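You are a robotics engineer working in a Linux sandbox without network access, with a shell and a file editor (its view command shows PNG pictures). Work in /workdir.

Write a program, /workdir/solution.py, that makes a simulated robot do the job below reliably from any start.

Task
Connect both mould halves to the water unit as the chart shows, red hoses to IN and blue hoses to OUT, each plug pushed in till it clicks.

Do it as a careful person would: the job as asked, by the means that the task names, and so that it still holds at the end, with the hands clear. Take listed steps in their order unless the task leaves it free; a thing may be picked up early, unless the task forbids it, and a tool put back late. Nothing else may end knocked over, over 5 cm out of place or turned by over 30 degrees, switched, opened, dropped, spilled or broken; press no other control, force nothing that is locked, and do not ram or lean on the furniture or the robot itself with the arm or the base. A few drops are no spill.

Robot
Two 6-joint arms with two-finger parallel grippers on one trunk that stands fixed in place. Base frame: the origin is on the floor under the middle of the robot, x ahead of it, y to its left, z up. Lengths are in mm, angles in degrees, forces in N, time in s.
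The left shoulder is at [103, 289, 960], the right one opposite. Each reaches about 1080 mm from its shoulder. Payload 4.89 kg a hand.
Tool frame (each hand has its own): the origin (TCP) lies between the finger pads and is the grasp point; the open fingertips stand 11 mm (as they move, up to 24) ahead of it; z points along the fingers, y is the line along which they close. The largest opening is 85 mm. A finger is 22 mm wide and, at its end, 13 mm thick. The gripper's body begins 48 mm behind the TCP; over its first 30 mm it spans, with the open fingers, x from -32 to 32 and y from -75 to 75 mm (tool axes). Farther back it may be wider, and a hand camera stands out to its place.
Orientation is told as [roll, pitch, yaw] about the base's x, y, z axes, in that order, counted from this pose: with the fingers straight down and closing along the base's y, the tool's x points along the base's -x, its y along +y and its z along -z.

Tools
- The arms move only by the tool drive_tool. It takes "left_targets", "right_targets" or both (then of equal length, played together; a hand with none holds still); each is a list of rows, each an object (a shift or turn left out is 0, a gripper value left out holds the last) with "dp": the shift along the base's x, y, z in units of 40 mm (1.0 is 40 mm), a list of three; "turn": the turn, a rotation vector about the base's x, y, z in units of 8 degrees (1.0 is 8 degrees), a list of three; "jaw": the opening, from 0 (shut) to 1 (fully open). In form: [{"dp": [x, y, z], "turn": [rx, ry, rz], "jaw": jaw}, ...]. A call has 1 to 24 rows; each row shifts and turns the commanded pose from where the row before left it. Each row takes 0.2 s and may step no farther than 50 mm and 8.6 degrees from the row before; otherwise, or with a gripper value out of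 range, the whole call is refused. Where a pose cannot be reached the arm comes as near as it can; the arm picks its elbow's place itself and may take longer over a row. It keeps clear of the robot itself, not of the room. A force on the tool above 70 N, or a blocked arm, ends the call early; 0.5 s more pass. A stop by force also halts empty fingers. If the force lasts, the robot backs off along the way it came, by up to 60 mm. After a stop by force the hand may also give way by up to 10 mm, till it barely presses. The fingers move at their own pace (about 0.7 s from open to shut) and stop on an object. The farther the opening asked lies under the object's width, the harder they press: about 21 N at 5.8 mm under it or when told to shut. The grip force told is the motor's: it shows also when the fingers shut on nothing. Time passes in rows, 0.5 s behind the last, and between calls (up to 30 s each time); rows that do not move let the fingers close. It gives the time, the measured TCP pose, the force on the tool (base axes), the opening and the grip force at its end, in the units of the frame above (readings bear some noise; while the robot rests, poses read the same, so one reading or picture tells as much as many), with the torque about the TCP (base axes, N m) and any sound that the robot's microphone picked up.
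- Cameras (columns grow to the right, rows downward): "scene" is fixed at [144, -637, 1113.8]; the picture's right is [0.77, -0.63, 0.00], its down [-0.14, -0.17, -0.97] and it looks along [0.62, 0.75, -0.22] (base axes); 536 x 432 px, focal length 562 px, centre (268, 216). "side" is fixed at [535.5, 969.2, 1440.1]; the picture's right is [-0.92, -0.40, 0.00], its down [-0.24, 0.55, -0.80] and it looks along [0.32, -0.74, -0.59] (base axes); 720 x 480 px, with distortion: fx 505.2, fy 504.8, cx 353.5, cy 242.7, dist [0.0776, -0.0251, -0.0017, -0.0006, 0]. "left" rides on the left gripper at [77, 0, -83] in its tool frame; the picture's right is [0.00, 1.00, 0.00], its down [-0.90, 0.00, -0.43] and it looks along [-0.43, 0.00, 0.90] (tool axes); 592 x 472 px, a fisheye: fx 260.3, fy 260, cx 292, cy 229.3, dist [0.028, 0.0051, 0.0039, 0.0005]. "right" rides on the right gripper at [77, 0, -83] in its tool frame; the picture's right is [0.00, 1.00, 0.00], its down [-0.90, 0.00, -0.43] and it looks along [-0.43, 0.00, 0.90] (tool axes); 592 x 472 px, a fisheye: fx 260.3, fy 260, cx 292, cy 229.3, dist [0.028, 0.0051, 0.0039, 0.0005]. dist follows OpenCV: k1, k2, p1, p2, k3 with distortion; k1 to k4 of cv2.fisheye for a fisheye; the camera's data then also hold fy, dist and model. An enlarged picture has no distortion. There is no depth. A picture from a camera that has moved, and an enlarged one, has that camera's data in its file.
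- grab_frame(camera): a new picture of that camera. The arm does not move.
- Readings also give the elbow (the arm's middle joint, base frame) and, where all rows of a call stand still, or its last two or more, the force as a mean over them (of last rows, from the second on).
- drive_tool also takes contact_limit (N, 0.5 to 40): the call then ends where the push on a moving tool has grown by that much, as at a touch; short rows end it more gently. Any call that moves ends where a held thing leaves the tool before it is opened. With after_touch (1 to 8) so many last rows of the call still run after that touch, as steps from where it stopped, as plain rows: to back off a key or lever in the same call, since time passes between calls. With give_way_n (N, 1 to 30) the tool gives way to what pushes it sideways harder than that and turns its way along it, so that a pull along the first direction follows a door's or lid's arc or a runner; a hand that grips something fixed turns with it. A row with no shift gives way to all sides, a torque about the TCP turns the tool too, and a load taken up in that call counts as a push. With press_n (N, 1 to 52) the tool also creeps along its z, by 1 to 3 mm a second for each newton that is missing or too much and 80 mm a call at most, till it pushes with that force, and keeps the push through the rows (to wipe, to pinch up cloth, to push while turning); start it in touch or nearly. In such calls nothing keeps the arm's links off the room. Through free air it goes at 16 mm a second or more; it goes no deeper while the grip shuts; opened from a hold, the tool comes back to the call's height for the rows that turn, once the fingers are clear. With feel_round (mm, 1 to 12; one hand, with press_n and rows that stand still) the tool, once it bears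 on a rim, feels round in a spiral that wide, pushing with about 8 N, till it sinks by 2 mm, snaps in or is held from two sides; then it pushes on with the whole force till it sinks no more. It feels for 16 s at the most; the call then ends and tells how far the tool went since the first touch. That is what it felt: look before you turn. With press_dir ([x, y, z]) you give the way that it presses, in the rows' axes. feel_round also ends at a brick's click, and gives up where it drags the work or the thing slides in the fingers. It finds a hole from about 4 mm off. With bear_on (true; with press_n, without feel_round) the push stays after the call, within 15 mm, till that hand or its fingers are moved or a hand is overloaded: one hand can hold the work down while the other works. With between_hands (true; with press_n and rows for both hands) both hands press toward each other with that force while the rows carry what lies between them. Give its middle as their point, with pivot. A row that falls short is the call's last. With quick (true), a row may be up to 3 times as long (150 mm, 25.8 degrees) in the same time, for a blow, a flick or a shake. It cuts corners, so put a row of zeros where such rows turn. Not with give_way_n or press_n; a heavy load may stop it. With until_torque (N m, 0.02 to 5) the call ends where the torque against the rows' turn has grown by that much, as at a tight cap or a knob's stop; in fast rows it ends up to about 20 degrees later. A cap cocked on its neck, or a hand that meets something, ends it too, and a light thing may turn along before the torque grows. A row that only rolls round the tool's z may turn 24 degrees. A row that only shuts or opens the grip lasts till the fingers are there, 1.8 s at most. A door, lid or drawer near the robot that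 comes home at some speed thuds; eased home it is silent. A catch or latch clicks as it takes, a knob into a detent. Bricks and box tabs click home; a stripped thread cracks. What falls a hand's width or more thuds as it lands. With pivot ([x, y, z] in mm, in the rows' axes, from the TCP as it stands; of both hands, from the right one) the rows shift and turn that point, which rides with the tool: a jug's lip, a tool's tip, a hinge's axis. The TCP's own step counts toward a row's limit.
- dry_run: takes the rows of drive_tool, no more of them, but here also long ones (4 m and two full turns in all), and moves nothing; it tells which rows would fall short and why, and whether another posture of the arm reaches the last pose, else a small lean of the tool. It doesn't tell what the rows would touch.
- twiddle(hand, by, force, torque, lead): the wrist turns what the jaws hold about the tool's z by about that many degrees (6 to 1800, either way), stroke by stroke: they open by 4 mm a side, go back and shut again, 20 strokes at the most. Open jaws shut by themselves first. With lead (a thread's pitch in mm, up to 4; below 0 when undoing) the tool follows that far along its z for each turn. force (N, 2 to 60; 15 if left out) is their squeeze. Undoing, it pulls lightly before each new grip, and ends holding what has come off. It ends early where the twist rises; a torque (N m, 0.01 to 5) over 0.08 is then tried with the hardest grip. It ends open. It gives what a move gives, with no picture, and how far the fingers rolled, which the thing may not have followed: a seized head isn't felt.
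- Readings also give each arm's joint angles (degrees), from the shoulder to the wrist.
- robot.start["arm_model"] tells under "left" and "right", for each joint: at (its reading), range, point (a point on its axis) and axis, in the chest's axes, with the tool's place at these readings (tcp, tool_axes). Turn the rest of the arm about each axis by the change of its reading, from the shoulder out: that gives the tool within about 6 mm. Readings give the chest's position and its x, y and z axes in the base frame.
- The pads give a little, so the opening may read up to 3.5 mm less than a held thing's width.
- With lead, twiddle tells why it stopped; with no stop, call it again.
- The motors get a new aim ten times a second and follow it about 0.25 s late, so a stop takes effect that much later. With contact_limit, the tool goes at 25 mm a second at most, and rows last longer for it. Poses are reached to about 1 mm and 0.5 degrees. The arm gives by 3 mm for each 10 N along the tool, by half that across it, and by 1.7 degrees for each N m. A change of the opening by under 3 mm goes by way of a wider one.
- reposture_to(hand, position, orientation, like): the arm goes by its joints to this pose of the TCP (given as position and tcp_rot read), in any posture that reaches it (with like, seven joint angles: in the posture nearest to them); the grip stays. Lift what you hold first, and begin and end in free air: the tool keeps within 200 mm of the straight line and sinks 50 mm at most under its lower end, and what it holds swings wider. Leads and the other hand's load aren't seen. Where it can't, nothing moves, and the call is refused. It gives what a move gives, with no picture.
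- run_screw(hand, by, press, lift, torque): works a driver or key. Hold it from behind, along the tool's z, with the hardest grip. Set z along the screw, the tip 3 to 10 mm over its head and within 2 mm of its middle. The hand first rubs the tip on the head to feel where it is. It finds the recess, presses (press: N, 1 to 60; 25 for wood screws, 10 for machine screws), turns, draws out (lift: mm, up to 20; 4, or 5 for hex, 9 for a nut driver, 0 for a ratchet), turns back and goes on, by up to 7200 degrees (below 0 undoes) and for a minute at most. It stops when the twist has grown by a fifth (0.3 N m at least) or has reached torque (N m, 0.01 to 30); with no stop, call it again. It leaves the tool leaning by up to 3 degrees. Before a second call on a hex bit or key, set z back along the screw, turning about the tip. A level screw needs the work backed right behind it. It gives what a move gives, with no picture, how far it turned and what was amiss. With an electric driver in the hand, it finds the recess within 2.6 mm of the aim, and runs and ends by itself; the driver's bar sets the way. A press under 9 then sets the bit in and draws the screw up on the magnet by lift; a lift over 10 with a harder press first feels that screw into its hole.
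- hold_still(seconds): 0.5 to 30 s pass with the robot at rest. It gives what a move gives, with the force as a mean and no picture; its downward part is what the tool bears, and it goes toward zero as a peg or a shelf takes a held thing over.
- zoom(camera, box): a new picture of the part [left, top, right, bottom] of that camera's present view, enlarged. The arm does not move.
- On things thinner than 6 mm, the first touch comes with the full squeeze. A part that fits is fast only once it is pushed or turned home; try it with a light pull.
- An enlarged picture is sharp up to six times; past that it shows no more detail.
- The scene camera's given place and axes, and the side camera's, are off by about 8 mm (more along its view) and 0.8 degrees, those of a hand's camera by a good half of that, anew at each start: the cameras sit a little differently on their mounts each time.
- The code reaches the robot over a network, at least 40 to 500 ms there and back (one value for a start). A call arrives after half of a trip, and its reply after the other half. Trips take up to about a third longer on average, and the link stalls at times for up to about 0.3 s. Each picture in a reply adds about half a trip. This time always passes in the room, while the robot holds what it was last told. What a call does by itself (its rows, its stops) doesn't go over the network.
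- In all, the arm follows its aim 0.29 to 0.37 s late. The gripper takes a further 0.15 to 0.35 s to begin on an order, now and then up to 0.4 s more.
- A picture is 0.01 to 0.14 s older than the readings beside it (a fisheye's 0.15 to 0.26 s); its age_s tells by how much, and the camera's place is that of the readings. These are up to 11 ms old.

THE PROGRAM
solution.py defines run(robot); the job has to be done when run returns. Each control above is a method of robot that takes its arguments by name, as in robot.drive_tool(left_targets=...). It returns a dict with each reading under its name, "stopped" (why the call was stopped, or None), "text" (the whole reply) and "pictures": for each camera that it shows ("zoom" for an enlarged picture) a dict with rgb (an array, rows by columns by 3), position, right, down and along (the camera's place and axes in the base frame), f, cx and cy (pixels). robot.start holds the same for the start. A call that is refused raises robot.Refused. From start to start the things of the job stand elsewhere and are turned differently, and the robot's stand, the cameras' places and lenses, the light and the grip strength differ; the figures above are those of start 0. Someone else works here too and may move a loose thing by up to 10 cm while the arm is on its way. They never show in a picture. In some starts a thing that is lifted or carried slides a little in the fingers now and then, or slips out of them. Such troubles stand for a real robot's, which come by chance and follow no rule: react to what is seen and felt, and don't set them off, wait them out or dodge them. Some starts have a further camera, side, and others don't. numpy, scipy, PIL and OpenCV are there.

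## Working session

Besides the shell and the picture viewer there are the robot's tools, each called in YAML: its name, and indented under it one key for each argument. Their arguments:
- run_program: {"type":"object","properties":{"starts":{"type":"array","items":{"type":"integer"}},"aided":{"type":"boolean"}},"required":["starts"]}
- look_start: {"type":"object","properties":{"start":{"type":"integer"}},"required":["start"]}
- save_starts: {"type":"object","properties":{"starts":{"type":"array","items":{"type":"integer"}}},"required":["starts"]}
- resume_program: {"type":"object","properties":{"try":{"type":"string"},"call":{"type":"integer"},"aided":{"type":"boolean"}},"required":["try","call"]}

Start 0 reads:
t: 0.0
left_position: [581.9, 450.3, 1051.6]
left_tcp_rot: [0.1, 0.0, 0.0]
left_wrist_force: [-0.5, -0.3, 0.5]
left_ft_torque: [0.05, 0.03, 0.0]
left_grip_width: 85.1
left_grasp_force: 0.0
left_joint angles: [-18.2, 3.2, 0.0, 100.2, 103.4, 90.0, -18.2]
left_elbow: [87.0, 419.6, 1384.3]
right_position: [546.7, -125.3, 1154.3]
right_tcp_rot: [0.0, 0.0, 0.0]
right_wrist_force: [-0.8, -0.6, -0.6]
right_ft_torque: [0.01, -0.03, -0.02]
right_grip_width: 85.1
right_grasp_force: 0.0
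right_joint angles: [17.5, 8.2, 0.0, 79.7, 87.8, 90.0, 17.5]
right_elbow: [115.0, -393.8, 1381.3]
chest position: [-0.7, 0.1, 959.7]
chest axes: [[1.0, -0.0004, 0.0], [0.0004, 1.0, 0.0], [0.0, 0.0, 1.0]]
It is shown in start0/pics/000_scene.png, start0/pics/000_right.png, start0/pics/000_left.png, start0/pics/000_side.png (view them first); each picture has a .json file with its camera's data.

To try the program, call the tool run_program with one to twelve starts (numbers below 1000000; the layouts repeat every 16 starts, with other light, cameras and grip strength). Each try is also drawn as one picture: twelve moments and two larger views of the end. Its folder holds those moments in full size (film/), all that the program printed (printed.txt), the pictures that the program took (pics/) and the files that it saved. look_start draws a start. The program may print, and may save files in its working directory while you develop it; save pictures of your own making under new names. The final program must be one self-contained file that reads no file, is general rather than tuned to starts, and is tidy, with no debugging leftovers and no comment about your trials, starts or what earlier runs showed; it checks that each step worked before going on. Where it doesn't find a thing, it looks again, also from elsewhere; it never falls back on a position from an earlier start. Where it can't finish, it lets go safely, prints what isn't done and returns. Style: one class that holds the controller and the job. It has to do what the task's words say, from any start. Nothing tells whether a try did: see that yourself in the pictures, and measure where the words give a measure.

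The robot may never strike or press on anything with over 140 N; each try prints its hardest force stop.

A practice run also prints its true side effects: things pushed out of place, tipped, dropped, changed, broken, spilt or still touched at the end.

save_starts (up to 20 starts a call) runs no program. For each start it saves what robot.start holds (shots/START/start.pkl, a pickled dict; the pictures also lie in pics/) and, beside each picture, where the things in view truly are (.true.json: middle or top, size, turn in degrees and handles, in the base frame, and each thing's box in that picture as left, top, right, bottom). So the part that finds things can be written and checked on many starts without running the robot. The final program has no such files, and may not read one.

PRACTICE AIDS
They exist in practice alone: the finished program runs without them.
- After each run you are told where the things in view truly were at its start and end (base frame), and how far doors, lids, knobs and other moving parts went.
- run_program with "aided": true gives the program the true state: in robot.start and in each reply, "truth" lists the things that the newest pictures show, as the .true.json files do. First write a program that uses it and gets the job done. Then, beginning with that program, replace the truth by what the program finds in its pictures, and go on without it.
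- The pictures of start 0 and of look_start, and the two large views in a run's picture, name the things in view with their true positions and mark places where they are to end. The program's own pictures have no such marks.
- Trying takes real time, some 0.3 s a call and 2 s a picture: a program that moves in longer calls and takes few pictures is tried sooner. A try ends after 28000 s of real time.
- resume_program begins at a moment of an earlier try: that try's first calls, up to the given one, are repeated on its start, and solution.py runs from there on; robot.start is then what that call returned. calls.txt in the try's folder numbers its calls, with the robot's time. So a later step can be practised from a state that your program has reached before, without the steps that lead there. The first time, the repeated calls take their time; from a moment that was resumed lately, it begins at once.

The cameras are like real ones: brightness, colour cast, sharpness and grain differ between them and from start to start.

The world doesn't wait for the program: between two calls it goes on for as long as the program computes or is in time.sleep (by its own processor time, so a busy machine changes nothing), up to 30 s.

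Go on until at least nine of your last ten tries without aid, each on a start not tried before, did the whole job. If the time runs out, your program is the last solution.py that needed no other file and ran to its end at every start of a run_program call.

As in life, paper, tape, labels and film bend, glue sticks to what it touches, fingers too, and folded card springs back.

```bash
cd /workdir; ls -laR . | head -50; cat start0/pics/*.json; nproc; free -g; python3 -V; python3 -c "import cv2, scipy, numpy; print(cv2.__version__, scipy.__version__, numpy.__version__)"; pip list 2>/dev/null
```

```text
.:
total 16
drwxr-xr-x  4 agent agent 4096 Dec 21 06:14 .
drwxr-xr-x 22 root  root  4096 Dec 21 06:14 ..
drwxr-xr-x  2 agent agent 4096 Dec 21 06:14 pics
drwxr-xr-x  3 agent agent 4096 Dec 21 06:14 start0

./pics:
total 8
drwxr-xr-x 2 agent agent 4096 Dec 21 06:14 .
drwxr-xr-x 4 agent agent 4096 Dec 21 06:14 ..

./start0:
total 12
drwxr-xr-x 3 agent agent 4096 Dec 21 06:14 .
drwxr-xr-x 4 agent agent 4096 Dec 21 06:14 ..
drwxr-xr-x 2 agent agent 4096 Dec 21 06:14 pics

./start0/pics:
total 1496
drwxr-xr-x 2 agent agent   4096 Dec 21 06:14 .
drwxr-xr-x 3 agent agent   4096 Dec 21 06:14 ..
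-rw-r--r-- 1 agent agent    266 Jan  1  1970 000_left.json
-rw-r--r-- 1 agent agent 346925 Jan  1  1970 000_left.png
-rw-r--r-- 1 agent agent    268 Jan  1  1970 000_right.json
-rw-r--r-- 1 agent agent 348492 Jan  1  1970 000_right.png
-rw-r--r-- 1 agent agent    196 Jan  1  1970 000_scene.json
-rw-r--r-- 1 agent agent 320903 Jan  1  1970 000_scene.png
-rw-r--r-- 1 agent agent    274 Jan  1  1970 000_side.json
-rw-r--r-- 1 agent agent 481099 Jan  1  1970 000_side.png
{"position": [505.5, 451.4, 1136.3], "right": [0.0025, 1.0, 0.0021], "down": [0.9028, -0.0032, 0.4302], "along": [0.4302, 0.0007, -0.9028], "f": 260.3, "cx": 292.0, "cy": 229.3, "fy": 260.0, "dist": [0.028, 0.0051, 0.0039, 0.0005], "model": "fisheye", "age_s": 0.19}{"position": [469.4, -127.5, 1237.8], "right": [-0.0003, 1.0, 0.0009], "down": [0.9027, -0.0001, 0.4304], "along": [0.4304, 0.001, -0.9027], "f": 260.3, "cx": 292.0, "cy": 229.3, "fy": 260.0, "dist": [0.028, 0.0051, 0.0039, 0.0005], "model": "fisheye", "age_s": 0.243}{"position": [144.0, -637.0, 1113.8], "right": [0.7742, -0.6329, 0.0], "down": [-0.1412, -0.1727, -0.9748], "along": [0.617, 0.7547, -0.2231], "f": 562.0, "cx": 268.0, "cy": 216.0, "age_s": 0.118}{"position": [535.5, 969.2, 1440.1], "right": [-0.9168, -0.3994, 0.0], "down": [-0.2375, 0.545, -0.8041], "along": [0.3212, -0.7372, -0.5945], "f": 505.2, "cx": 353.5, "cy": 242.7, "fy": 504.8, "dist": [0.0776, -0.0251, -0.0017, -0.0006, 0], "model": "radial", "age_s": 0.1}2
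               total        used        free      shared  buff/cache   available
Mem:               3           0           3           0           0           3
Swap:              0           0           0
Python 3.13.15
4.12.0 1.16.1 2.3.5
```

View /workdir/start0/pics/000_scene.png

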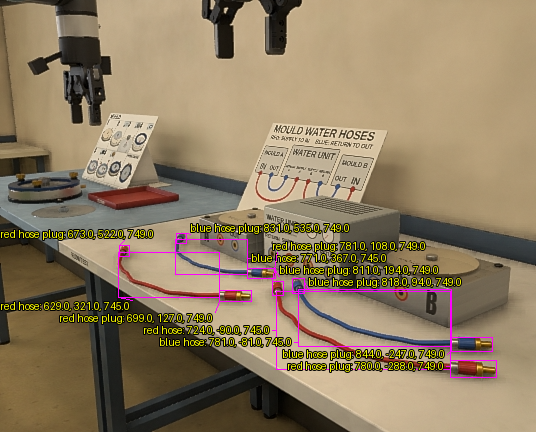

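View /workdir/start0/pics/000_right.png

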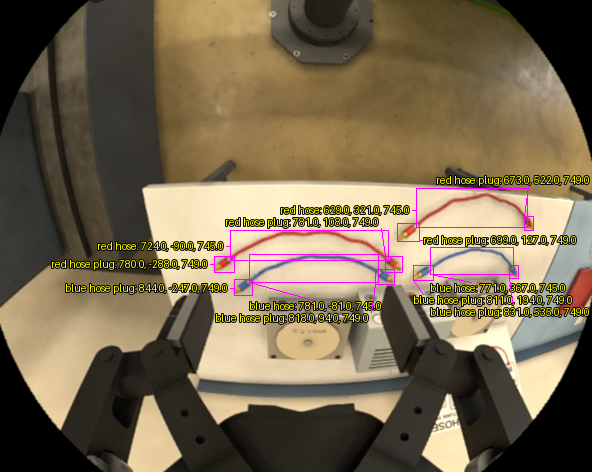

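View /workdir/start0/pics/000_left.png

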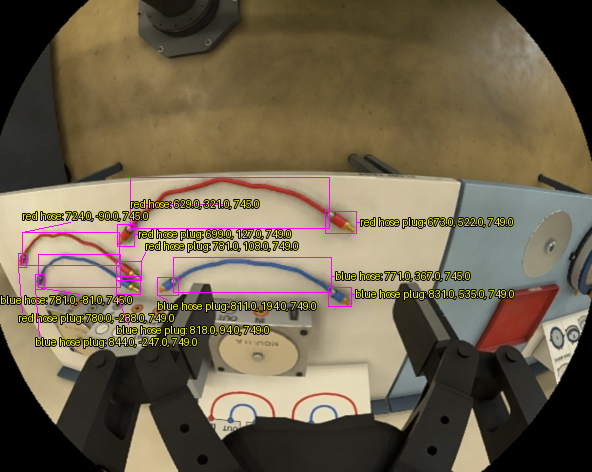

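View /workdir/start0/pics/000_side.png

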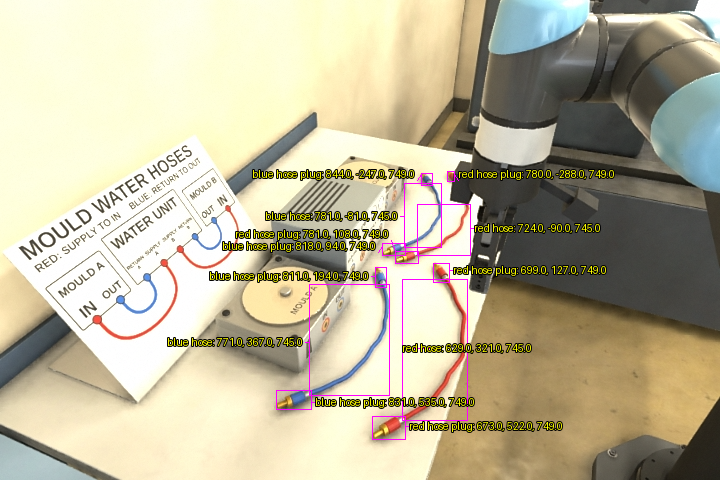

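save_starts:
  starts: [0,1,2,3,4,5,6,7,8,9,10,11,12,13,14,15]

```text
shots/0: start.pkl, pics/000_scene.true.json, pics/000_right.true.json, pics/000_left.true.json, pics/000_side.true.json
shots/1: start.pkl, pics/000_scene.true.json, pics/000_right.true.json, pics/000_left.true.json, pics/000_side.true.json
shots/2: start.pkl, pics/000_scene.true.json, pics/000_right.true.json, pics/000_left.true.json, pics/000_side.true.json
shots/3: start.pkl, pics/000_scene.true.json, pics/000_right.true.json, pics/000_left.true.json, pics/000_side.true.json
shots/4: start.pkl, pics/000_scene.true.json, pics/000_right.true.json, pics/000_left.true.json, pics/000_side.true.json
shots/5: start.pkl, pics/000_scene.true.json, pics/000_right.true.json, pics/000_left.true.json, pics/000_side.true.json
shots/6: start.pkl, pics/000_scene.true.json, pics/000_right.true.json, pics/000_left.true.json, pics/000_side.true.json
shots/7: start.pkl, pics/000_scene.true.json, pics/000_right.true.json, pics/000_left.true.json, pics/000_side.true.json
shots/8: start.pkl, pics/000_scene.true.json, pics/000_right.true.json, pics/000_left.true.json, pics/000_side.true.json
shots/9: start.pkl, pics/000_scene.true.json, pics/000_right.true.json, pics/000_left.true.json, pics/000_side.true.json
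shots/10: start.pkl, pics/000_scene.true.json, pics/000_right.true.json, pics/000_left.true.json, pics/000_side.true.json
shots/11: start.pkl, pics/000_scene.true.json, pics/000_right.true.json, pics/000_left.true.json, pics/000_side.true.json
shots/12: start.pkl, pics/000_scene.true.json, pics/000_right.true.json, pics/000_left.true.json, pics/000_side.true.json
shots/13: start.pkl, pics/000_scene.true.json, pics/000_right.true.json, pics/000_left.true.json, pics/000_side.true.json
shots/14: start.pkl, pics/000_scene.true.json, pics/000_right.true.json, pics/000_left.true.json, pics/000_side.true.json
shots/15: start.pkl, pics/000_scene.true.json, pics/000_right.true.json, pics/000_left.true.json, pics/000_side.true.json
```

```bash
cd /workdir; ls shots/0 shots/0/pics; cat shots/0/pics/000_scene.true.json; echo; python3 -c "
import pickle
s=pickle.load(open('shots/0/start.pkl','rb'))
for k,v in s.items():
    if k=='pictures':
        for c,p in v.items(): print(c,{a:(b.shape if hasattr(b,'shape') and b.ndim>1 else b) for a,b in p.items()})
    else: print(k,repr(v))
"
```

```text
shots/0:
pics
start.pkl

shots/0/pics:
000_left.json
000_left.png
000_left.true.json
000_right.json
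000_right.png
000_right.true.json
000_scene.json
000_scene.png
000_scene.true.json
000_side.json
000_side.png
000_side.true.json
{"time_s": 0.0, "things": [{"name": "red hose", "centre": [629.0, 321.0, 745.0], "corners": [[681.0, 147.0, 749.0], [681.0, 147.0, 749.0], [658.0, 500.0, 749.0], [658.0, 500.0, 749.0]], "top_z": 749.0, "box": [118, 252, 219, 297]}, {"name": "red hose plug", "centre": [699.0, 127.0, 749.0], "size": [18.0, 18.0, 56.0], "yaw": -138.0, "tilt": 90, "foot_top_z": [740.0, 758.0], "box": [219, 290, 251, 301]}, {"name": "red hose plug", "centre": [673.0, 522.0, 749.0], "size": [18.0, 18.0, 56.0], "yaw": -34.0, "tilt": 90, "foot_top_z": [740.0, 758.0], "box": [119, 245, 129, 256]}, {"name": "blue hose", "centre": [771.0, 367.0, 745.0], "corners": [[796.0, 216.0, 749.0], [813.0, 515.0, 749.0], [813.0, 515.0, 749.0], [796.0, 216.0, 749.0]], "top_z": 749.0, "box": [175, 239, 247, 274]}, {"name": "blue hose plug", "centre": [811.0, 194.0, 749.0], "size": [18.0, 18.0, 56.0], "yaw": -145.0, "tilt": 90, "foot_top_z": [740.0, 758.0], "box": [247, 268, 275, 278]}, {"name": "blue hose plug", "centre": [831.0, 535.0, 749.0], "size": [18.0, 18.0, 56.0], "yaw": -41.0, "tilt": 90, "foot_top_z": [740.0, 758.0], "box": [176, 233, 186, 243]}, {"name": "red hose", "centre": [724.0, -90.0, 745.0], "corners": [[764.0, -267.0, 749.0], [764.0, -267.0, 749.0], [765.0, 87.0, 749.0], [765.0, 87.0, 749.0]], "top_z": 749.0, "box": [276, 291, 450, 369]}, {"name": "red hose plug", "centre": [781.0, 108.0, 749.0], "size": [18.0, 18.0, 56.0], "yaw": -38.0, "tilt": 90, "foot_top_z": [740.0, 758.0], "box": [272, 281, 283, 295]}, {"name": "red hose plug", "centre": [780.0, -288.0, 749.0], "size": [18.0, 18.0, 56.0], "yaw": -142.0, "tilt": 90, "foot_top_z": [740.0, 758.0], "box": [450, 360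, 496, 377]}, {"name": "blue hose", "centre": [781.0, -81.0, 745.0], "corners": [[826.0, -227.0, 749.0], [826.0, -227.0, 749.0], [803.0, 71.0, 749.0], [803.0, 71.0, 749.0]], "top_z": 749.0, "box": [298, 289, 451, 346]}, {"name": "blue hose plug", "centre": [818.0, 94.0, 749.0], "size": [18.0, 18.0, 56.0], "yaw": -34.0, "tilt": 90, "foot_top_z": [740.0, 758.0], "box": [292, 278, 304, 293]}, {"name": "blue hose plug", "centre": [844.0, -247.0, 749.0], "size": [18.0, 18.0, 56.0], "yaw": -138.0, "tilt": 90, "foot_top_z": [740.0, 758.0], "box": [451, 337, 492, 351]}]}
stopped None
text 't: 0.0\nleft_position: [581.9, 450.3, 1051.6]\nleft_tcp_rot: [0.1, 0.0, 0.0]\nleft_wrist_force: [-0.5, -0.3, 0.5]\nleft_ft_torque: [0.05, 0.03, 0.0]\nleft_grip_width: 85.1\nleft_grasp_force: 0.0\nleft_joint angles: [-18.2, 3.2, 0.0, 100.2, 103.4, 90.0, -18.2]\nleft_elbow: [87.0, 419.6, 1384.3]\nright_position: [546.7, -125.3, 1154.3]\nright_tcp_rot: [0.0, 0.0, 0.0]\nright_wrist_force: [-0.8, -0.6, -0.6]\nright_ft_torque: [0.01, -0.03, -0.02]\nright_grip_width: 85.1\nright_grasp_force: 0.0\nright_joint angles: [17.5, 8.2, 0.0, 79.7, 87.8, 90.0, 17.5]\nright_elbow: [115.0, -393.8, 1381.3]\nchest position: [-0.7, 0.1, 959.7]\nchest axes: [[1.0, -0.0004, 0.0], [0.0004, 1.0, 0.0], [0.0, 0.0, 1.0]]'
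t 0.0
left_position [581.9, 450.3, 1051.6]
left_tcp_rot [0.1, 0.0, 0.0]
left_wrist_force [-0.5, -0.3, 0.5]
left_ft_torque [0.05, 0.03, 0.0]
left_grip_width 85.1
left_grasp_force 0.0
left_joint angles [-18.2, 3.2, 0.0, 100.2, 103.4, 90.0, -18.2]
left_elbow [87.0, 419.6, 1384.3]
right_position [546.7, -125.3, 1154.3]
right_tcp_rot [0.0, 0.0, 0.0]
right_wrist_force [-0.8, -0.6, -0.6]
right_ft_torque [0.01, -0.03, -0.02]
right_grip_width 85.1
right_grasp_force 0.0
right_joint angles [17.5, 8.2, 0.0, 79.7, 87.8, 90.0, 17.5]
right_elbow [115.0, -393.8, 1381.3]
chest position [-0.7, 0.1, 959.7]
chest axes [[1.0, -0.0004, 0.0], [0.0004, 1.0, 0.0], [0.0, 0.0, 1.0]]
scene {'position': array([ 144. , -637. , 1113.8]), 'right': array([ 0.7742, -0.6329,  0.    ]), 'down': array([-0.1412, -0.1727, -0.9748]), 'along': array([ 0.617 ,  0.7547, -0.2231]), 'f': 562.0, 'cx': 268.0, 'cy': 216.0, 'age_s': 0.118, 'rgb': (432, 536, 3)}
right {'position': array([ 469.4, -127.5, 1237.8]), 'right': array([-3.e-04,  1.e+00,  9.e-04]), 'down': array([ 9.027e-01, -1.000e-04,  4.304e-01]), 'along': array([ 0.4304,  0.001 , -0.9027]), 'f': 260.3, 'cx': 292.0, 'cy': 229.3, 'fy': 260.0, 'dist': array([0.028 , 0.0051, 0.0039, 0.0005]), 'model': 'fisheye', 'age_s': 0.243, 'rgb': (472, 592, 3)}
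left {'position': array([ 505.5,  451.4, 1136.3]), 'right': array([0.0025, 1.    , 0.0021]), 'down': array([ 0.9028, -0.0032,  0.4302]), 'along': array([ 4.302e-01,  7.000e-04, -9.028e-01]), 'f': 260.3, 'cx': 292.0, 'cy': 229.3, 'fy': 260.0, 'dist': array([0.028 , 0.0051, 0.0039, 0.0005]), 'model': 'fisheye', 'age_s': 0.19, 'rgb': (472, 592, 3)}
side {'position': array([ 535.5,  969.2, 1440.1]), 'right': array([-0.9168, -0.3994,  0.    ]), 'down': array([-0.2375,  0.545 , -0.8041]), 'along': array([ 0.3212, -0.7372, -0.5945]), 'f': 505.2, 'cx': 353.5, 'cy': 242.7, 'fy': 504.8, 'dist': array([ 0.0776, -0.0251, -0.0017, -0.0006,  0.    ]), 'model': 'radial', 'age_s': 0.1, 'rgb': (480, 720, 3)}
```

```bash
cd /workdir; python3 -c "
import pickle, json, numpy as np, cv2
s=pickle.load(open('shots/0/start.pkl','rb'))
print(s.keys())
print(s.get('arm_model'))
for cam in ['scene','left','right','side']:
    ims=[]
    for i in range(16):
        s=pickle.load(open(f'shots/{i}/start.pkl','rb'))
        if cam in s['pictures']:
            im=s['pictures'][cam]['rgb']
            im=cv2.resize(im,(480,384),interpolation=cv2.INTER_AREA)
        else: im=np.zeros((384,480,3),np.uint8)
        cv2.putText(im,str(i),(5,25),0,0.8,(255,255,0),2)
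        ims.append(im)
    m=np.vstack([np.hstack(ims[r*4:r*4+4]) for r in range(4)])
    cv2.imwrite(f'pics/m_{cam}.png',m[:,:,::-1])
for i in range(16):
    s=pickle.load(open(f'shots/{i}/start.pkl','rb'))
    print(i,s['left_position'],s['left_tcp_rot'],s['right_position'],s['right_tcp_rot'],s['chest position'],s['chest axes'][0],list(s['pictures']),s['pictures']['scene']['position'],s['pictures']['scene']['f'],s['pictures']['left']['f'],s['pictures']['left']['rgb'].shape)
    th={}
    for c in s['pictures']:
        for t in json.load(open(f'shots/{i}/pics/000_{c}.true.json'))['things']:
            th[(t['name'],tuple(t['centre']))]=t
    for k,t in th.items():
        if 'plug' in k[0]: print('    ',k,t['yaw'])
        elif 'hose' not in k[0]: print('  ',t)
"
```

```text
dict_keys(['stopped', 'text', 't', 'left_position', 'left_tcp_rot', 'left_wrist_force', 'left_ft_torque', 'left_grip_width', 'left_grasp_force', 'left_joint angles', 'left_elbow', 'right_position', 'right_tcp_rot', 'right_wrist_force', 'right_ft_torque', 'right_grip_width', 'right_grasp_force', 'right_joint angles', 'right_elbow', 'chest position', 'chest axes', 'pictures'])
None
0 [581.9, 450.3, 1051.6] [0.1, 0.0, 0.0] [546.7, -125.3, 1154.3] [0.0, 0.0, 0.0] [-0.7, 0.1, 959.7] [1.0, -0.0004, 0.0] ['scene', 'right', 'left', 'side'] [ 144.  -637.  1113.8] 562.0 260.3 (472, 592, 3)
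     ('red hose plug', (699.0, 127.0, 749.0)) -138.0
     ('red hose plug', (673.0, 522.0, 749.0)) -34.0
     ('blue hose plug', (811.0, 194.0, 749.0)) -145.0
     ('blue hose plug', (831.0, 535.0, 749.0)) -41.0
     ('red hose plug', (781.0, 108.0, 749.0)) -38.0
     ('red hose plug', (780.0, -288.0, 749.0)) -142.0
     ('blue hose plug', (818.0, 94.0, 749.0)) -34.0
     ('blue hose plug', (844.0, -247.0, 749.0)) -138.0
1 [583.4, 466.5, 1123.0] [0.1, -0.1, 0.1] [544.5, -129.9, 1095.0] [0.1, 0.0, -0.1] [0.6, -0.3, 960.7] [1.0, -0.0004, 0.0] ['scene', 'right', 'left', 'side'] [ 210.  -721.4 1182.9] 570.1 260.3 (472, 592, 3)
     ('red hose plug', (682.0, 108.0, 749.0)) -141.0
     ('red hose plug', (675.0, 504.0, 749.0)) -37.0
     ('blue hose plug', (808.0, 208.0, 749.0)) -143.0
     ('blue hose plug', (811.0, 550.0, 749.0)) -39.0
     ('red hose plug', (744.0, 49.0, 749.0)) -29.0
     ('red hose plug', (806.0, -342.0, 749.0)) -133.0
     ('blue hose plug', (798.0, 122.0, 749.0)) -37.0
     ('blue hose plug', (800.0, -220.0, 749.0)) -142.0
2 [577.1, 336.0, 1117.5] [0.1, 0.0, -0.1] [531.9, -177.3, 1069.6] [0.0, 0.0, 0.1] [0.6, -0.8, 959.4] [1.0, 0.0, 0.0] ['scene', 'right', 'left', 'side'] [ 622.7  753.4 1727.1] 520.5 260.3 (472, 592, 3)
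     ('red hose plug', (711.0, 108.0, 749.0)) -150.0
     ('red hose plug', (765.0, 500.0, 749.0)) -46.0
     ('blue hose plug', (798.0, 145.0, 749.0)) -148.0
     ('blue hose plug', (835.0, 485.0, 749.0)) -44.0
     ('red hose plug', (752.0, 31.0, 749.0)) -37.0
     ('red hose plug', (759.0, -365.0, 749.0)) -141.0
     ('blue hose plug', (824.0, 3.0, 749.0)) -36.0
     ('blue hose plug', (837.0, -339.0, 749.0)) -140.0
3 [594.6, 419.1, 1121.5] [0.0, 0.0, -0.1] [553.6, -80.6, 1080.4] [0.1, 0.0, -0.1] [0.0, -0.8, 959.9] [1.0, -0.0004, 0.0] ['scene', 'right', 'left', 'side'] [ 443.7   92.6 1890.5] 528.1 260.3 (472, 592, 3)
     ('red hose plug', (745.0, 206.0, 749.0)) -146.0
     ('red hose plug', (773.0, 601.0, 749.0)) -42.0
     ('blue hose plug', (820.0, 253.0, 749.0)) -149.0
     ('blue hose plug', (861.0, 592.0, 749.0)) -45.0
     ('red hose plug', (683.0, 94.0, 749.0)) -29.0
     ('red hose plug', (745.0, -297.0, 749.0)) -133.0
     ('blue hose plug', (801.0, 43.0, 749.0)) -34.0
     ('blue hose plug', (824.0, -298.0, 749.0)) -138.0
4 [497.2, 393.8, 1120.5] [0.0, 0.0, -0.1] [553.9, -82.9, 1091.9] [0.1, 0.0, -0.1] [0.3, -0.0, 959.7] [1.0, -0.0004, 0.0] ['scene', 'right', 'left', 'side'] [ 331.   880.1 1569.1] 541.3 260.3 (472, 592, 3)
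     ('red hose plug', (653.0, 150.0, 749.0)) -155.0
     ('red hose plug', (743.0, 536.0, 749.0)) -51.0
     ('blue hose plug', (829.0, 209.0, 749.0)) -150.0
     ('blue hose plug', (875.0, 547.0, 749.0)) -46.0
     ('red hose plug', (737.0, 100.0, 749.0)) -42.0
     ('red hose plug', (709.0, -295.0, 749.0)) -146.0
     ('blue hose plug', (825.0, 75.0, 749.0)) -31.0
     ('blue hose plug', (865.0, -264.0, 749.0)) -135.0
5 [659.3, 450.6, 1056.2] [0.0, 0.0, 0.0] [532.1, -171.5, 1147.7] [0.1, 0.0, -0.1] [0.0, -0.0, 959.9] [1.0, 0.0, 0.0] ['scene', 'right', 'left', 'side'] [ 513.7 -491.6 1695.7] 432.7 260.3 (472, 592, 3)
     ('red hose plug', (693.0, 92.0, 749.0)) -146.0
     ('red hose plug', (721.0, 487.0, 749.0)) -42.0
     ('blue hose plug', (814.0, 170.0, 749.0)) -143.0
     ('blue hose plug', (820.0, 511.0, 749.0)) -39.0
     ('red hose plug', (783.0, 53.0, 749.0)) -38.0
     ('red hose plug', (783.0, -343.0, 749.0)) -142.0
     ('blue hose plug', (818.0, 26.0, 749.0)) -38.0
     ('blue hose plug', (818.0, -316.0, 749.0)) -142.0
   {'name': 'mould half', 'centre': [927.0, 323.0, 780.0], 'size': [200.0, 170.0, 80.0], 'yaw': -88.0, 'tilt': 0, 'foot_top_z': [740.0, 820.0], 'box': [240, 119, 336, 203]}
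6 [590.8, 498.1, 1115.8] [0.0, -0.1, 0.1] [548.3, -106.4, 1139.7] [0.0, 0.0, 0.0] [0.4, -0.8, 960.4] [1.0, 0.0, 0.0] ['scene', 'right', 'left', 'side'] [ 346.5 -699.7 1255.3] 510.2 260.3 (472, 592, 3)
     ('red hose plug', (708.0, 162.0, 749.0)) -145.0
     ('red hose plug', (728.0, 557.0, 749.0)) -41.0
     ('blue hose plug', (827.0, 240.0, 749.0)) -138.0
     ('blue hose plug', (802.0, 581.0, 749.0)) -34.0
     ('red hose plug', (777.0, 139.0, 749.0)) -40.0
     ('red hose plug', (765.0, -256.0, 749.0)) -144.0
     ('blue hose plug', (815.0, 78.0, 749.0)) -33.0
     ('blue hose plug', (844.0, -262.0, 749.0)) -137.0
7 [662.6, 400.5, 1079.1] [0.0, 0.0, 0.0] [544.0, -136.4, 1130.1] [0.0, 0.0, 0.0] [0.1, 0.1, 961.1] [1.0, 0.0, 0.0] ['scene', 'right', 'left', 'side'] [ 398.6 1013.2 1126.3] 459.2 260.3 (472, 592, 3)
     ('red hose plug', (712.0, 107.0, 749.0)) -141.0
     ('red hose plug', (708.0, 502.0, 749.0)) -37.0
     ('blue hose plug', (815.0, 214.0, 749.0)) -155.0
     ('blue hose plug', (890.0, 548.0, 749.0)) -51.0
     ('red hose plug', (692.0, 192.0, 750.0)) -37.0
     ('red hose plug', (710.0, -203.0, 749.0)) -140.0
     ('blue hose plug', (817.0, 57.0, 749.0)) -38.0
     ('blue hose plug', (818.0, -285.0, 749.0)) -142.0
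   {'name': 'mould half', 'centre': [927.0, 377.0, 780.0], 'size': [200.0, 170.0, 80.0], 'yaw': -83.0, 'tilt': 0, 'foot_top_z': [740.0, 820.0], 'box': [176, 118, 287, 219]}
8 [483.7, 375.3, 1062.9] [0.0, 0.0, 0.0] [546.8, -127.1, 1143.2] [0.0, -0.1, 0.0] [0.5, -0.2, 961.3] [1.0, 0.0, 0.0] ['scene', 'right', 'left', 'side'] [ 429.3  739.1 1670.6] 518.1 260.3 (472, 592, 3)
     ('red hose plug', (783.0, 177.0, 749.0)) -142.0
     ('red hose plug', (783.0, 573.0, 749.0)) -38.0
     ('blue hose plug', (818.0, 204.0, 749.0)) -142.0
     ('blue hose plug', (818.0, 546.0, 749.0)) -38.0
     ('red hose plug', (691.0, 219.0, 749.0)) -35.0
     ('red hose plug', (711.0, -176.0, 749.0)) -139.0
     ('blue hose plug', (816.0, 36.0, 749.0)) -42.0
     ('blue hose plug', (791.0, -304.0, 749.0)) -146.0
9 [582.9, 365.1, 1054.7] [0.0, 0.0, 0.0] [550.8, -106.6, 1063.6] [0.2, 0.0, -0.1] [-1.0, 0.3, 959.9] [1.0, -0.0004, 0.0] ['scene', 'right', 'left', 'side'] [ 268.9 -711.4 1150.8] 538.8 260.3 (472, 592, 3)
     ('red hose plug', (744.0, 186.0, 749.0)) -135.0
     ('red hose plug', (697.0, 579.0, 749.0)) -31.0
     ('blue hose plug', (810.0, 194.0, 749.0)) -143.0
     ('blue hose plug', (818.0, 536.0, 749.0)) -39.0
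     ('red hose plug', (720.0, 102.0, 749.0)) -36.0
     ('red hose plug', (735.0, -294.0, 749.0)) -140.0
     ('blue hose plug', (807.0, 51.0, 749.0)) -33.0
     ('blue hose plug', (837.0, -289.0, 749.0)) -137.0
10 [560.3, 488.1, 1125.1] [0.0, 0.0, 0.0] [473.4, -22.9, 1156.2] [0.0, 0.0, 0.1] [-0.0, 0.0, 960.0] [1.0, -0.0004, 0.0] ['scene', 'right', 'left', 'side'] [ 662.9 1051.7 1617.3] 518.4 260.3 (472, 592, 3)
     ('red hose plug', (652.0, 237.0, 749.0)) -154.0
     ('red hose plug', (736.0, 624.0, 749.0)) -50.0
     ('blue hose plug', (826.0, 328.0, 749.0)) -160.0
     ('blue hose plug', (932.0, 653.0, 749.0)) -56.0
     ('red hose plug', (766.0, 251.0, 749.0)) -43.0
     ('red hose plug', (728.0, -144.0, 749.0)) -147.0
     ('blue hose plug', (817.0, 165.0, 749.0)) -33.0
     ('blue hose plug', (847.0, -175.0, 749.0)) -137.0
11 [496.4, 379.2, 1050.5] [0.0, 0.1, 0.0] [537.7, -155.6, 1126.3] [0.0, 0.1, -0.1] [0.1, -0.4, 960.0] [1.0, 0.0, 0.0] ['scene', 'right', 'left', 'side'] [ 467.7  885.7 1564.3] 469.8 260.3 (472, 592, 3)
     ('red hose plug', (729.0, 196.0, 749.0)) -145.0
     ('red hose plug', (749.0, 591.0, 749.0)) -41.0
     ('blue hose plug', (822.0, 247.0, 749.0)) -155.0
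     ('blue hose plug', (901.0, 579.0, 749.0)) -51.0
     ('red hose plug', (723.0, 111.0, 749.0)) -39.0
     ('red hose plug', (715.0, -285.0, 749.0)) -143.0
     ('blue hose plug', (798.0, 59.0, 749.0)) -24.0
     ('blue hose plug', (881.0, -272.0, 749.0)) -128.0
12 [625.2, 429.9, 1143.6] [0.0, 0.0, 0.0] [463.7, -94.8, 1148.6] [0.0, 0.0, 0.1] [-0.2, -0.3, 959.7] [1.0, 0.0, 0.0] ['scene', 'right', 'left', 'side'] [ 733.   959.4 1509.6] 461.6 260.3 (472, 592, 3)
     ('red hose plug', (683.0, 88.0, 749.0)) -142.0
     ('red hose plug', (682.0, 484.0, 749.0)) -38.0
     ('blue hose plug', (810.0, 205.0, 749.0)) -143.0
     ('blue hose plug', (819.0, 547.0, 749.0)) -40.0
     ('red hose plug', (799.0, 71.0, 749.0)) -52.0
     ('red hose plug', (701.0, -313.0, 749.0)) -156.0
     ('blue hose plug', (810.0, 13.0, 749.0)) -35.0
     ('blue hose plug', (827.0, -329.0, 749.0)) -139.0
13 [627.7, 411.0, 1130.9] [0.0, 0.0, -0.1] [532.2, -175.0, 1154.6] [0.0, 0.1, 0.0] [-0.8, 0.1, 959.6] [1.0, 0.0, 0.0] ['scene', 'right', 'left', 'side'] [ 810.5 -562.4 1775.8] 400.9 260.3 (472, 592, 3)
     ('red hose plug', (647.0, 134.0, 749.0)) -149.0
     ('red hose plug', (698.0, 526.0, 749.0)) -46.0
     ('blue hose plug', (801.0, 214.0, 749.0)) -145.0
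     ('blue hose plug', (819.0, 556.0, 749.0)) -41.0
     ('red hose plug', (839.0, -2.0, 749.0)) -21.0
     ('red hose plug', (957.0, -381.0, 749.0)) -125.0
     ('blue hose plug', (714.0, 116.0, 749.0)) -21.0
     ('blue hose plug', (816.0, -210.0, 749.0)) -125.0
14 [560.7, 385.3, 1153.4] [0.0, 0.0, 0.1] [467.9, -77.8, 1143.0] [0.1, 0.0, 0.0] [0.4, 1.3, 959.5] [1.0, 0.0, 0.0] ['scene', 'right', 'left', 'side'] [ 335.2 -636.8 2011.5] 562.0 260.3 (472, 592, 3)
     ('red hose plug', (738.0, 188.0, 749.0)) -146.0
     ('red hose plug', (765.0, 583.0, 749.0)) -42.0
     ('blue hose plug', (818.0, 204.0, 749.0)) -142.0
     ('blue hose plug', (818.0, 546.0, 749.0)) -38.0
     ('red hose plug', (747.0, 79.0, 749.0)) -34.0
     ('red hose plug', (777.0, -316.0, 749.0)) -138.0
     ('blue hose plug', (810.0, 46.0, 749.0)) -33.0
     ('blue hose plug', (838.0, -294.0, 749.0)) -137.0
15 [544.5, 304.9, 1149.6] [0.0, 0.0, 0.1] [521.2, -204.8, 1123.5] [0.1, 0.0, -0.1] [0.0, -0.6, 960.1] [1.0, -0.0004, 0.0] ['scene', 'right', 'left', 'side'] [ 456.7  824.7 1603.7] 540.2 260.3 (472, 592, 3)
     ('red hose plug', (643.0, -5.0, 750.0)) -153.0
     ('red hose plug', (708.0, 389.0, 749.0)) -47.0
     ('blue hose plug', (806.0, 154.0, 749.0)) -144.0
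     ('blue hose plug', (820.0, 495.0, 749.0)) -40.0
     ('red hose plug', (711.0, 151.0, 749.0)) -44.0
     ('red hose plug', (671.0, -243.0, 749.0)) -148.0
     ('blue hose plug', (817.0, 75.0, 749.0)) -38.0
     ('blue hose plug', (814.0, -267.0, 749.0)) -142.0
```

View /workdir/pics/m_scene.png

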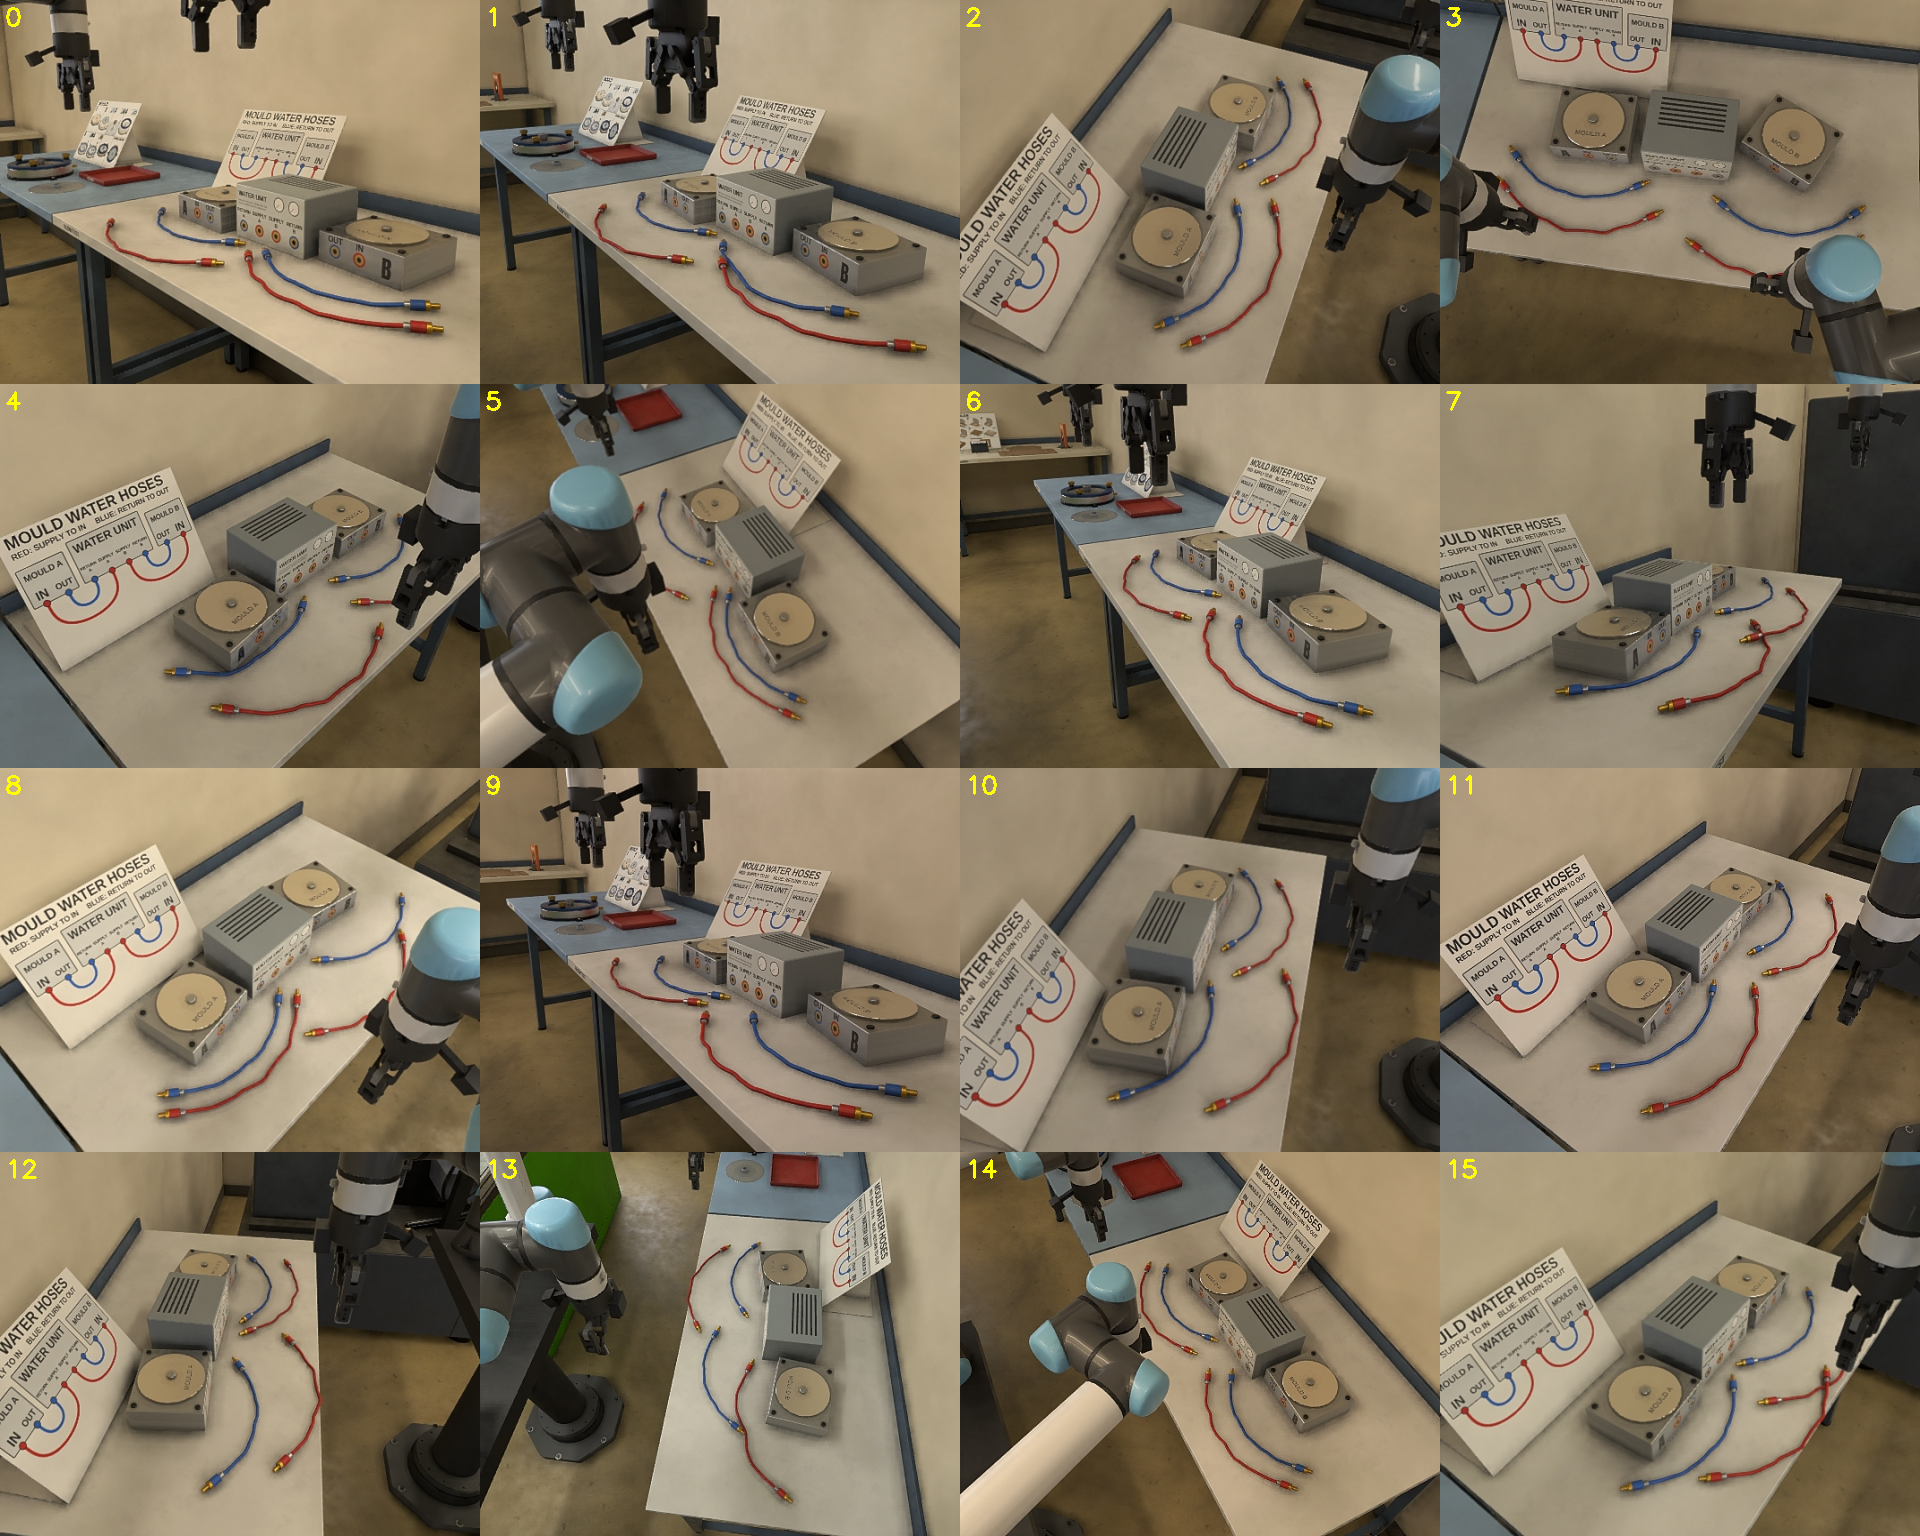

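View /workdir/pics/m_right.png

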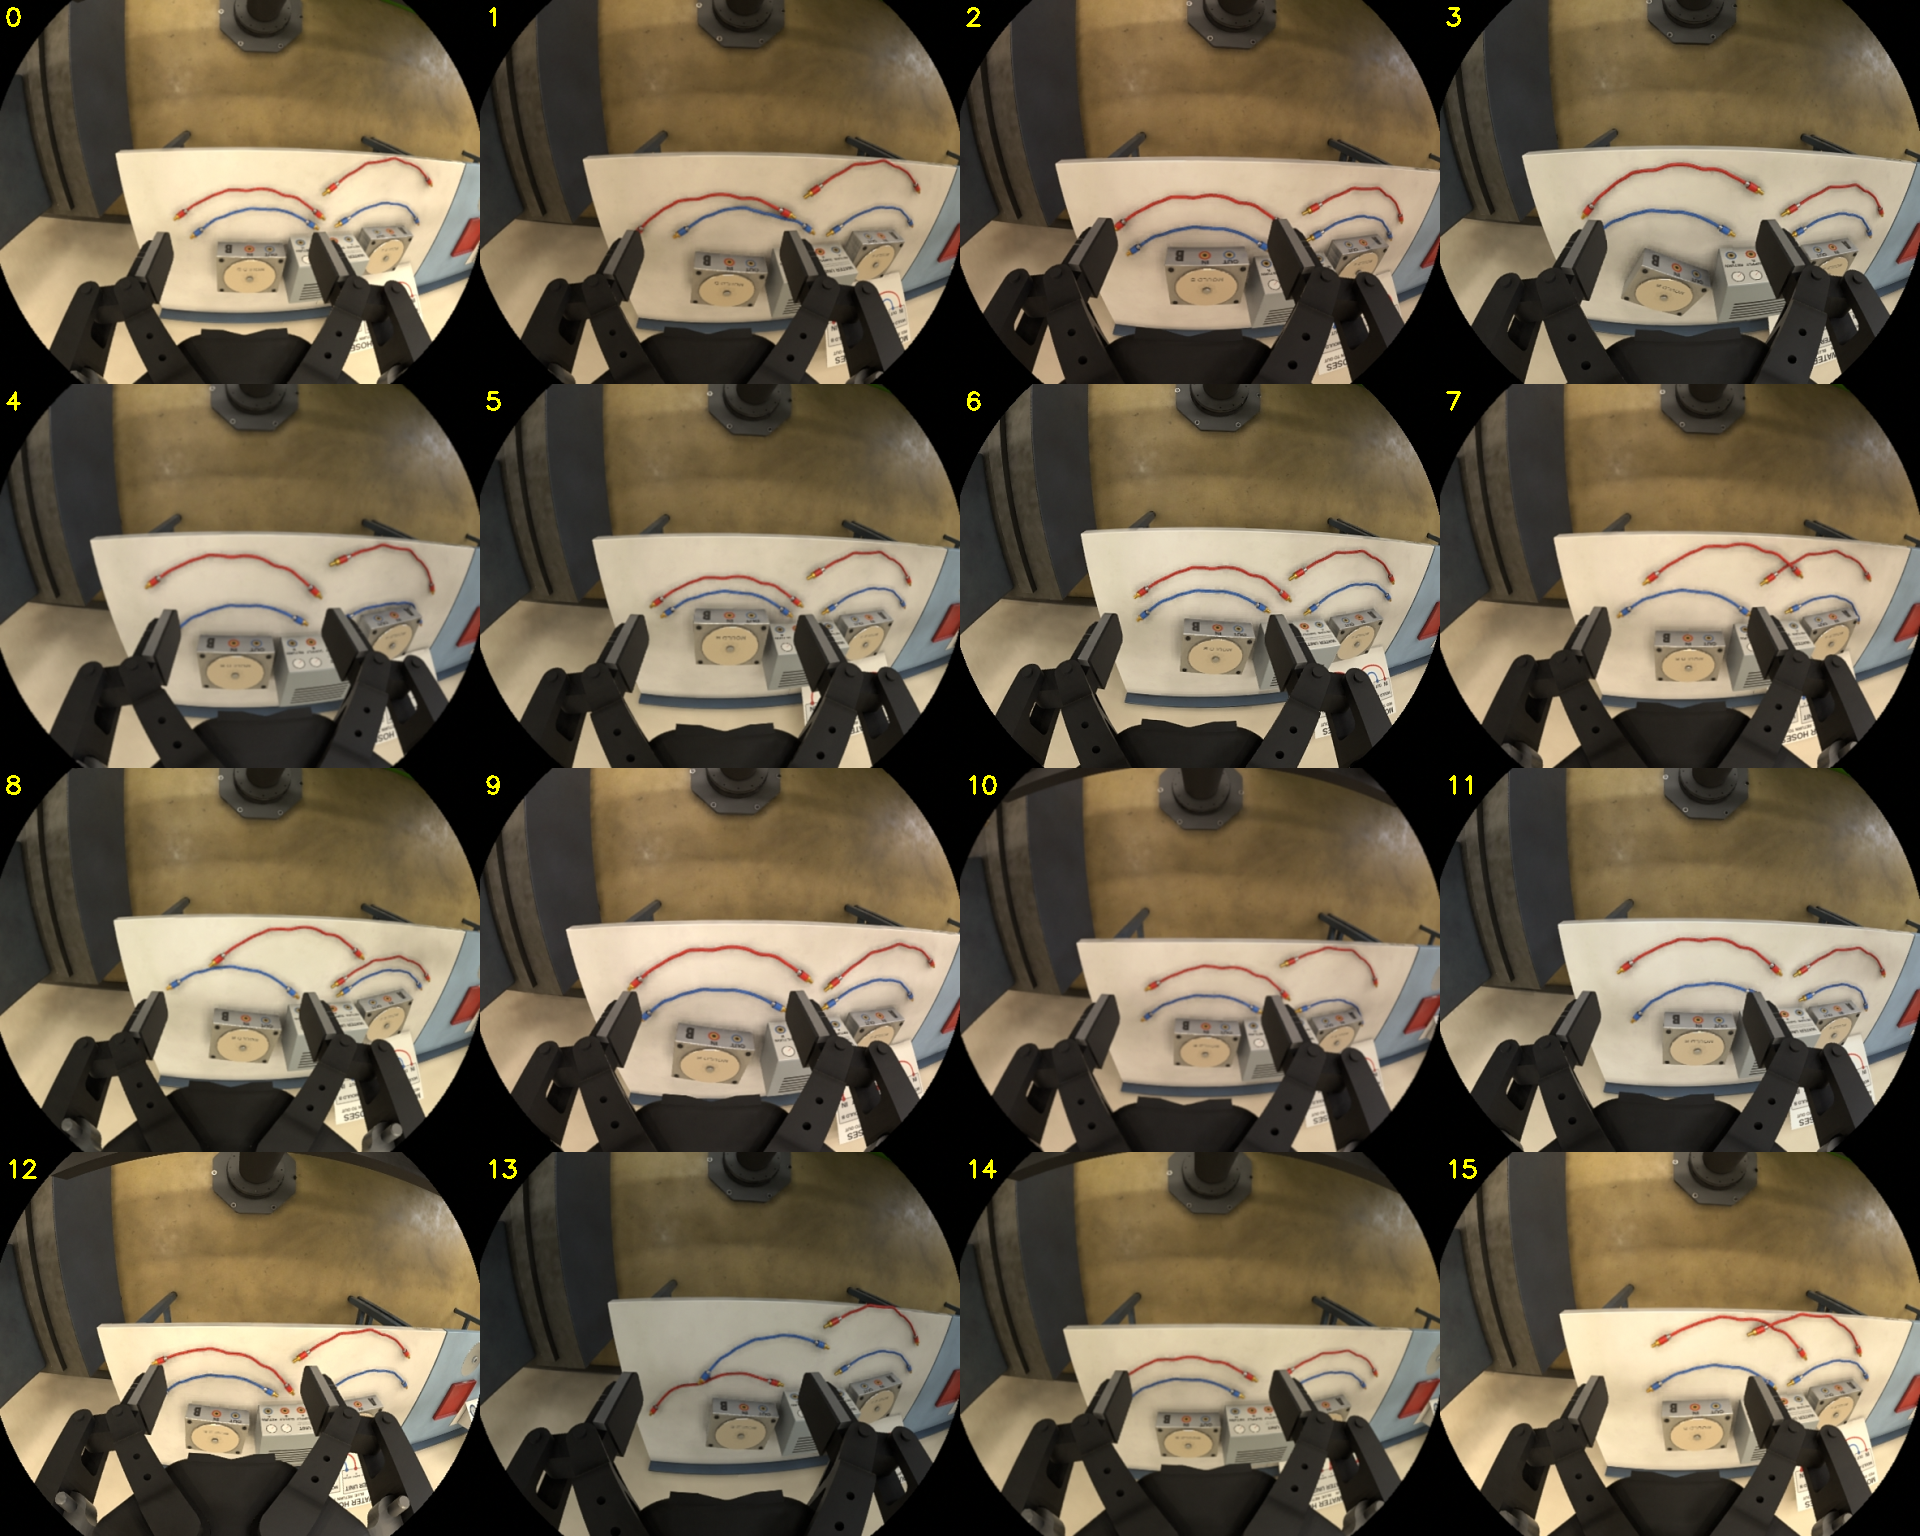

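```bash
cd /workdir; python3 -c "
import cv2
a=cv2.imread('shots/9/pics/000_scene.png'); 
cv2.imwrite('pics/t.png',cv2.resize(a[90:330,180:536],None,fx=4,fy=4,interpolation=cv2.INTER_CUBIC))
"
```

```text
(no output)
```

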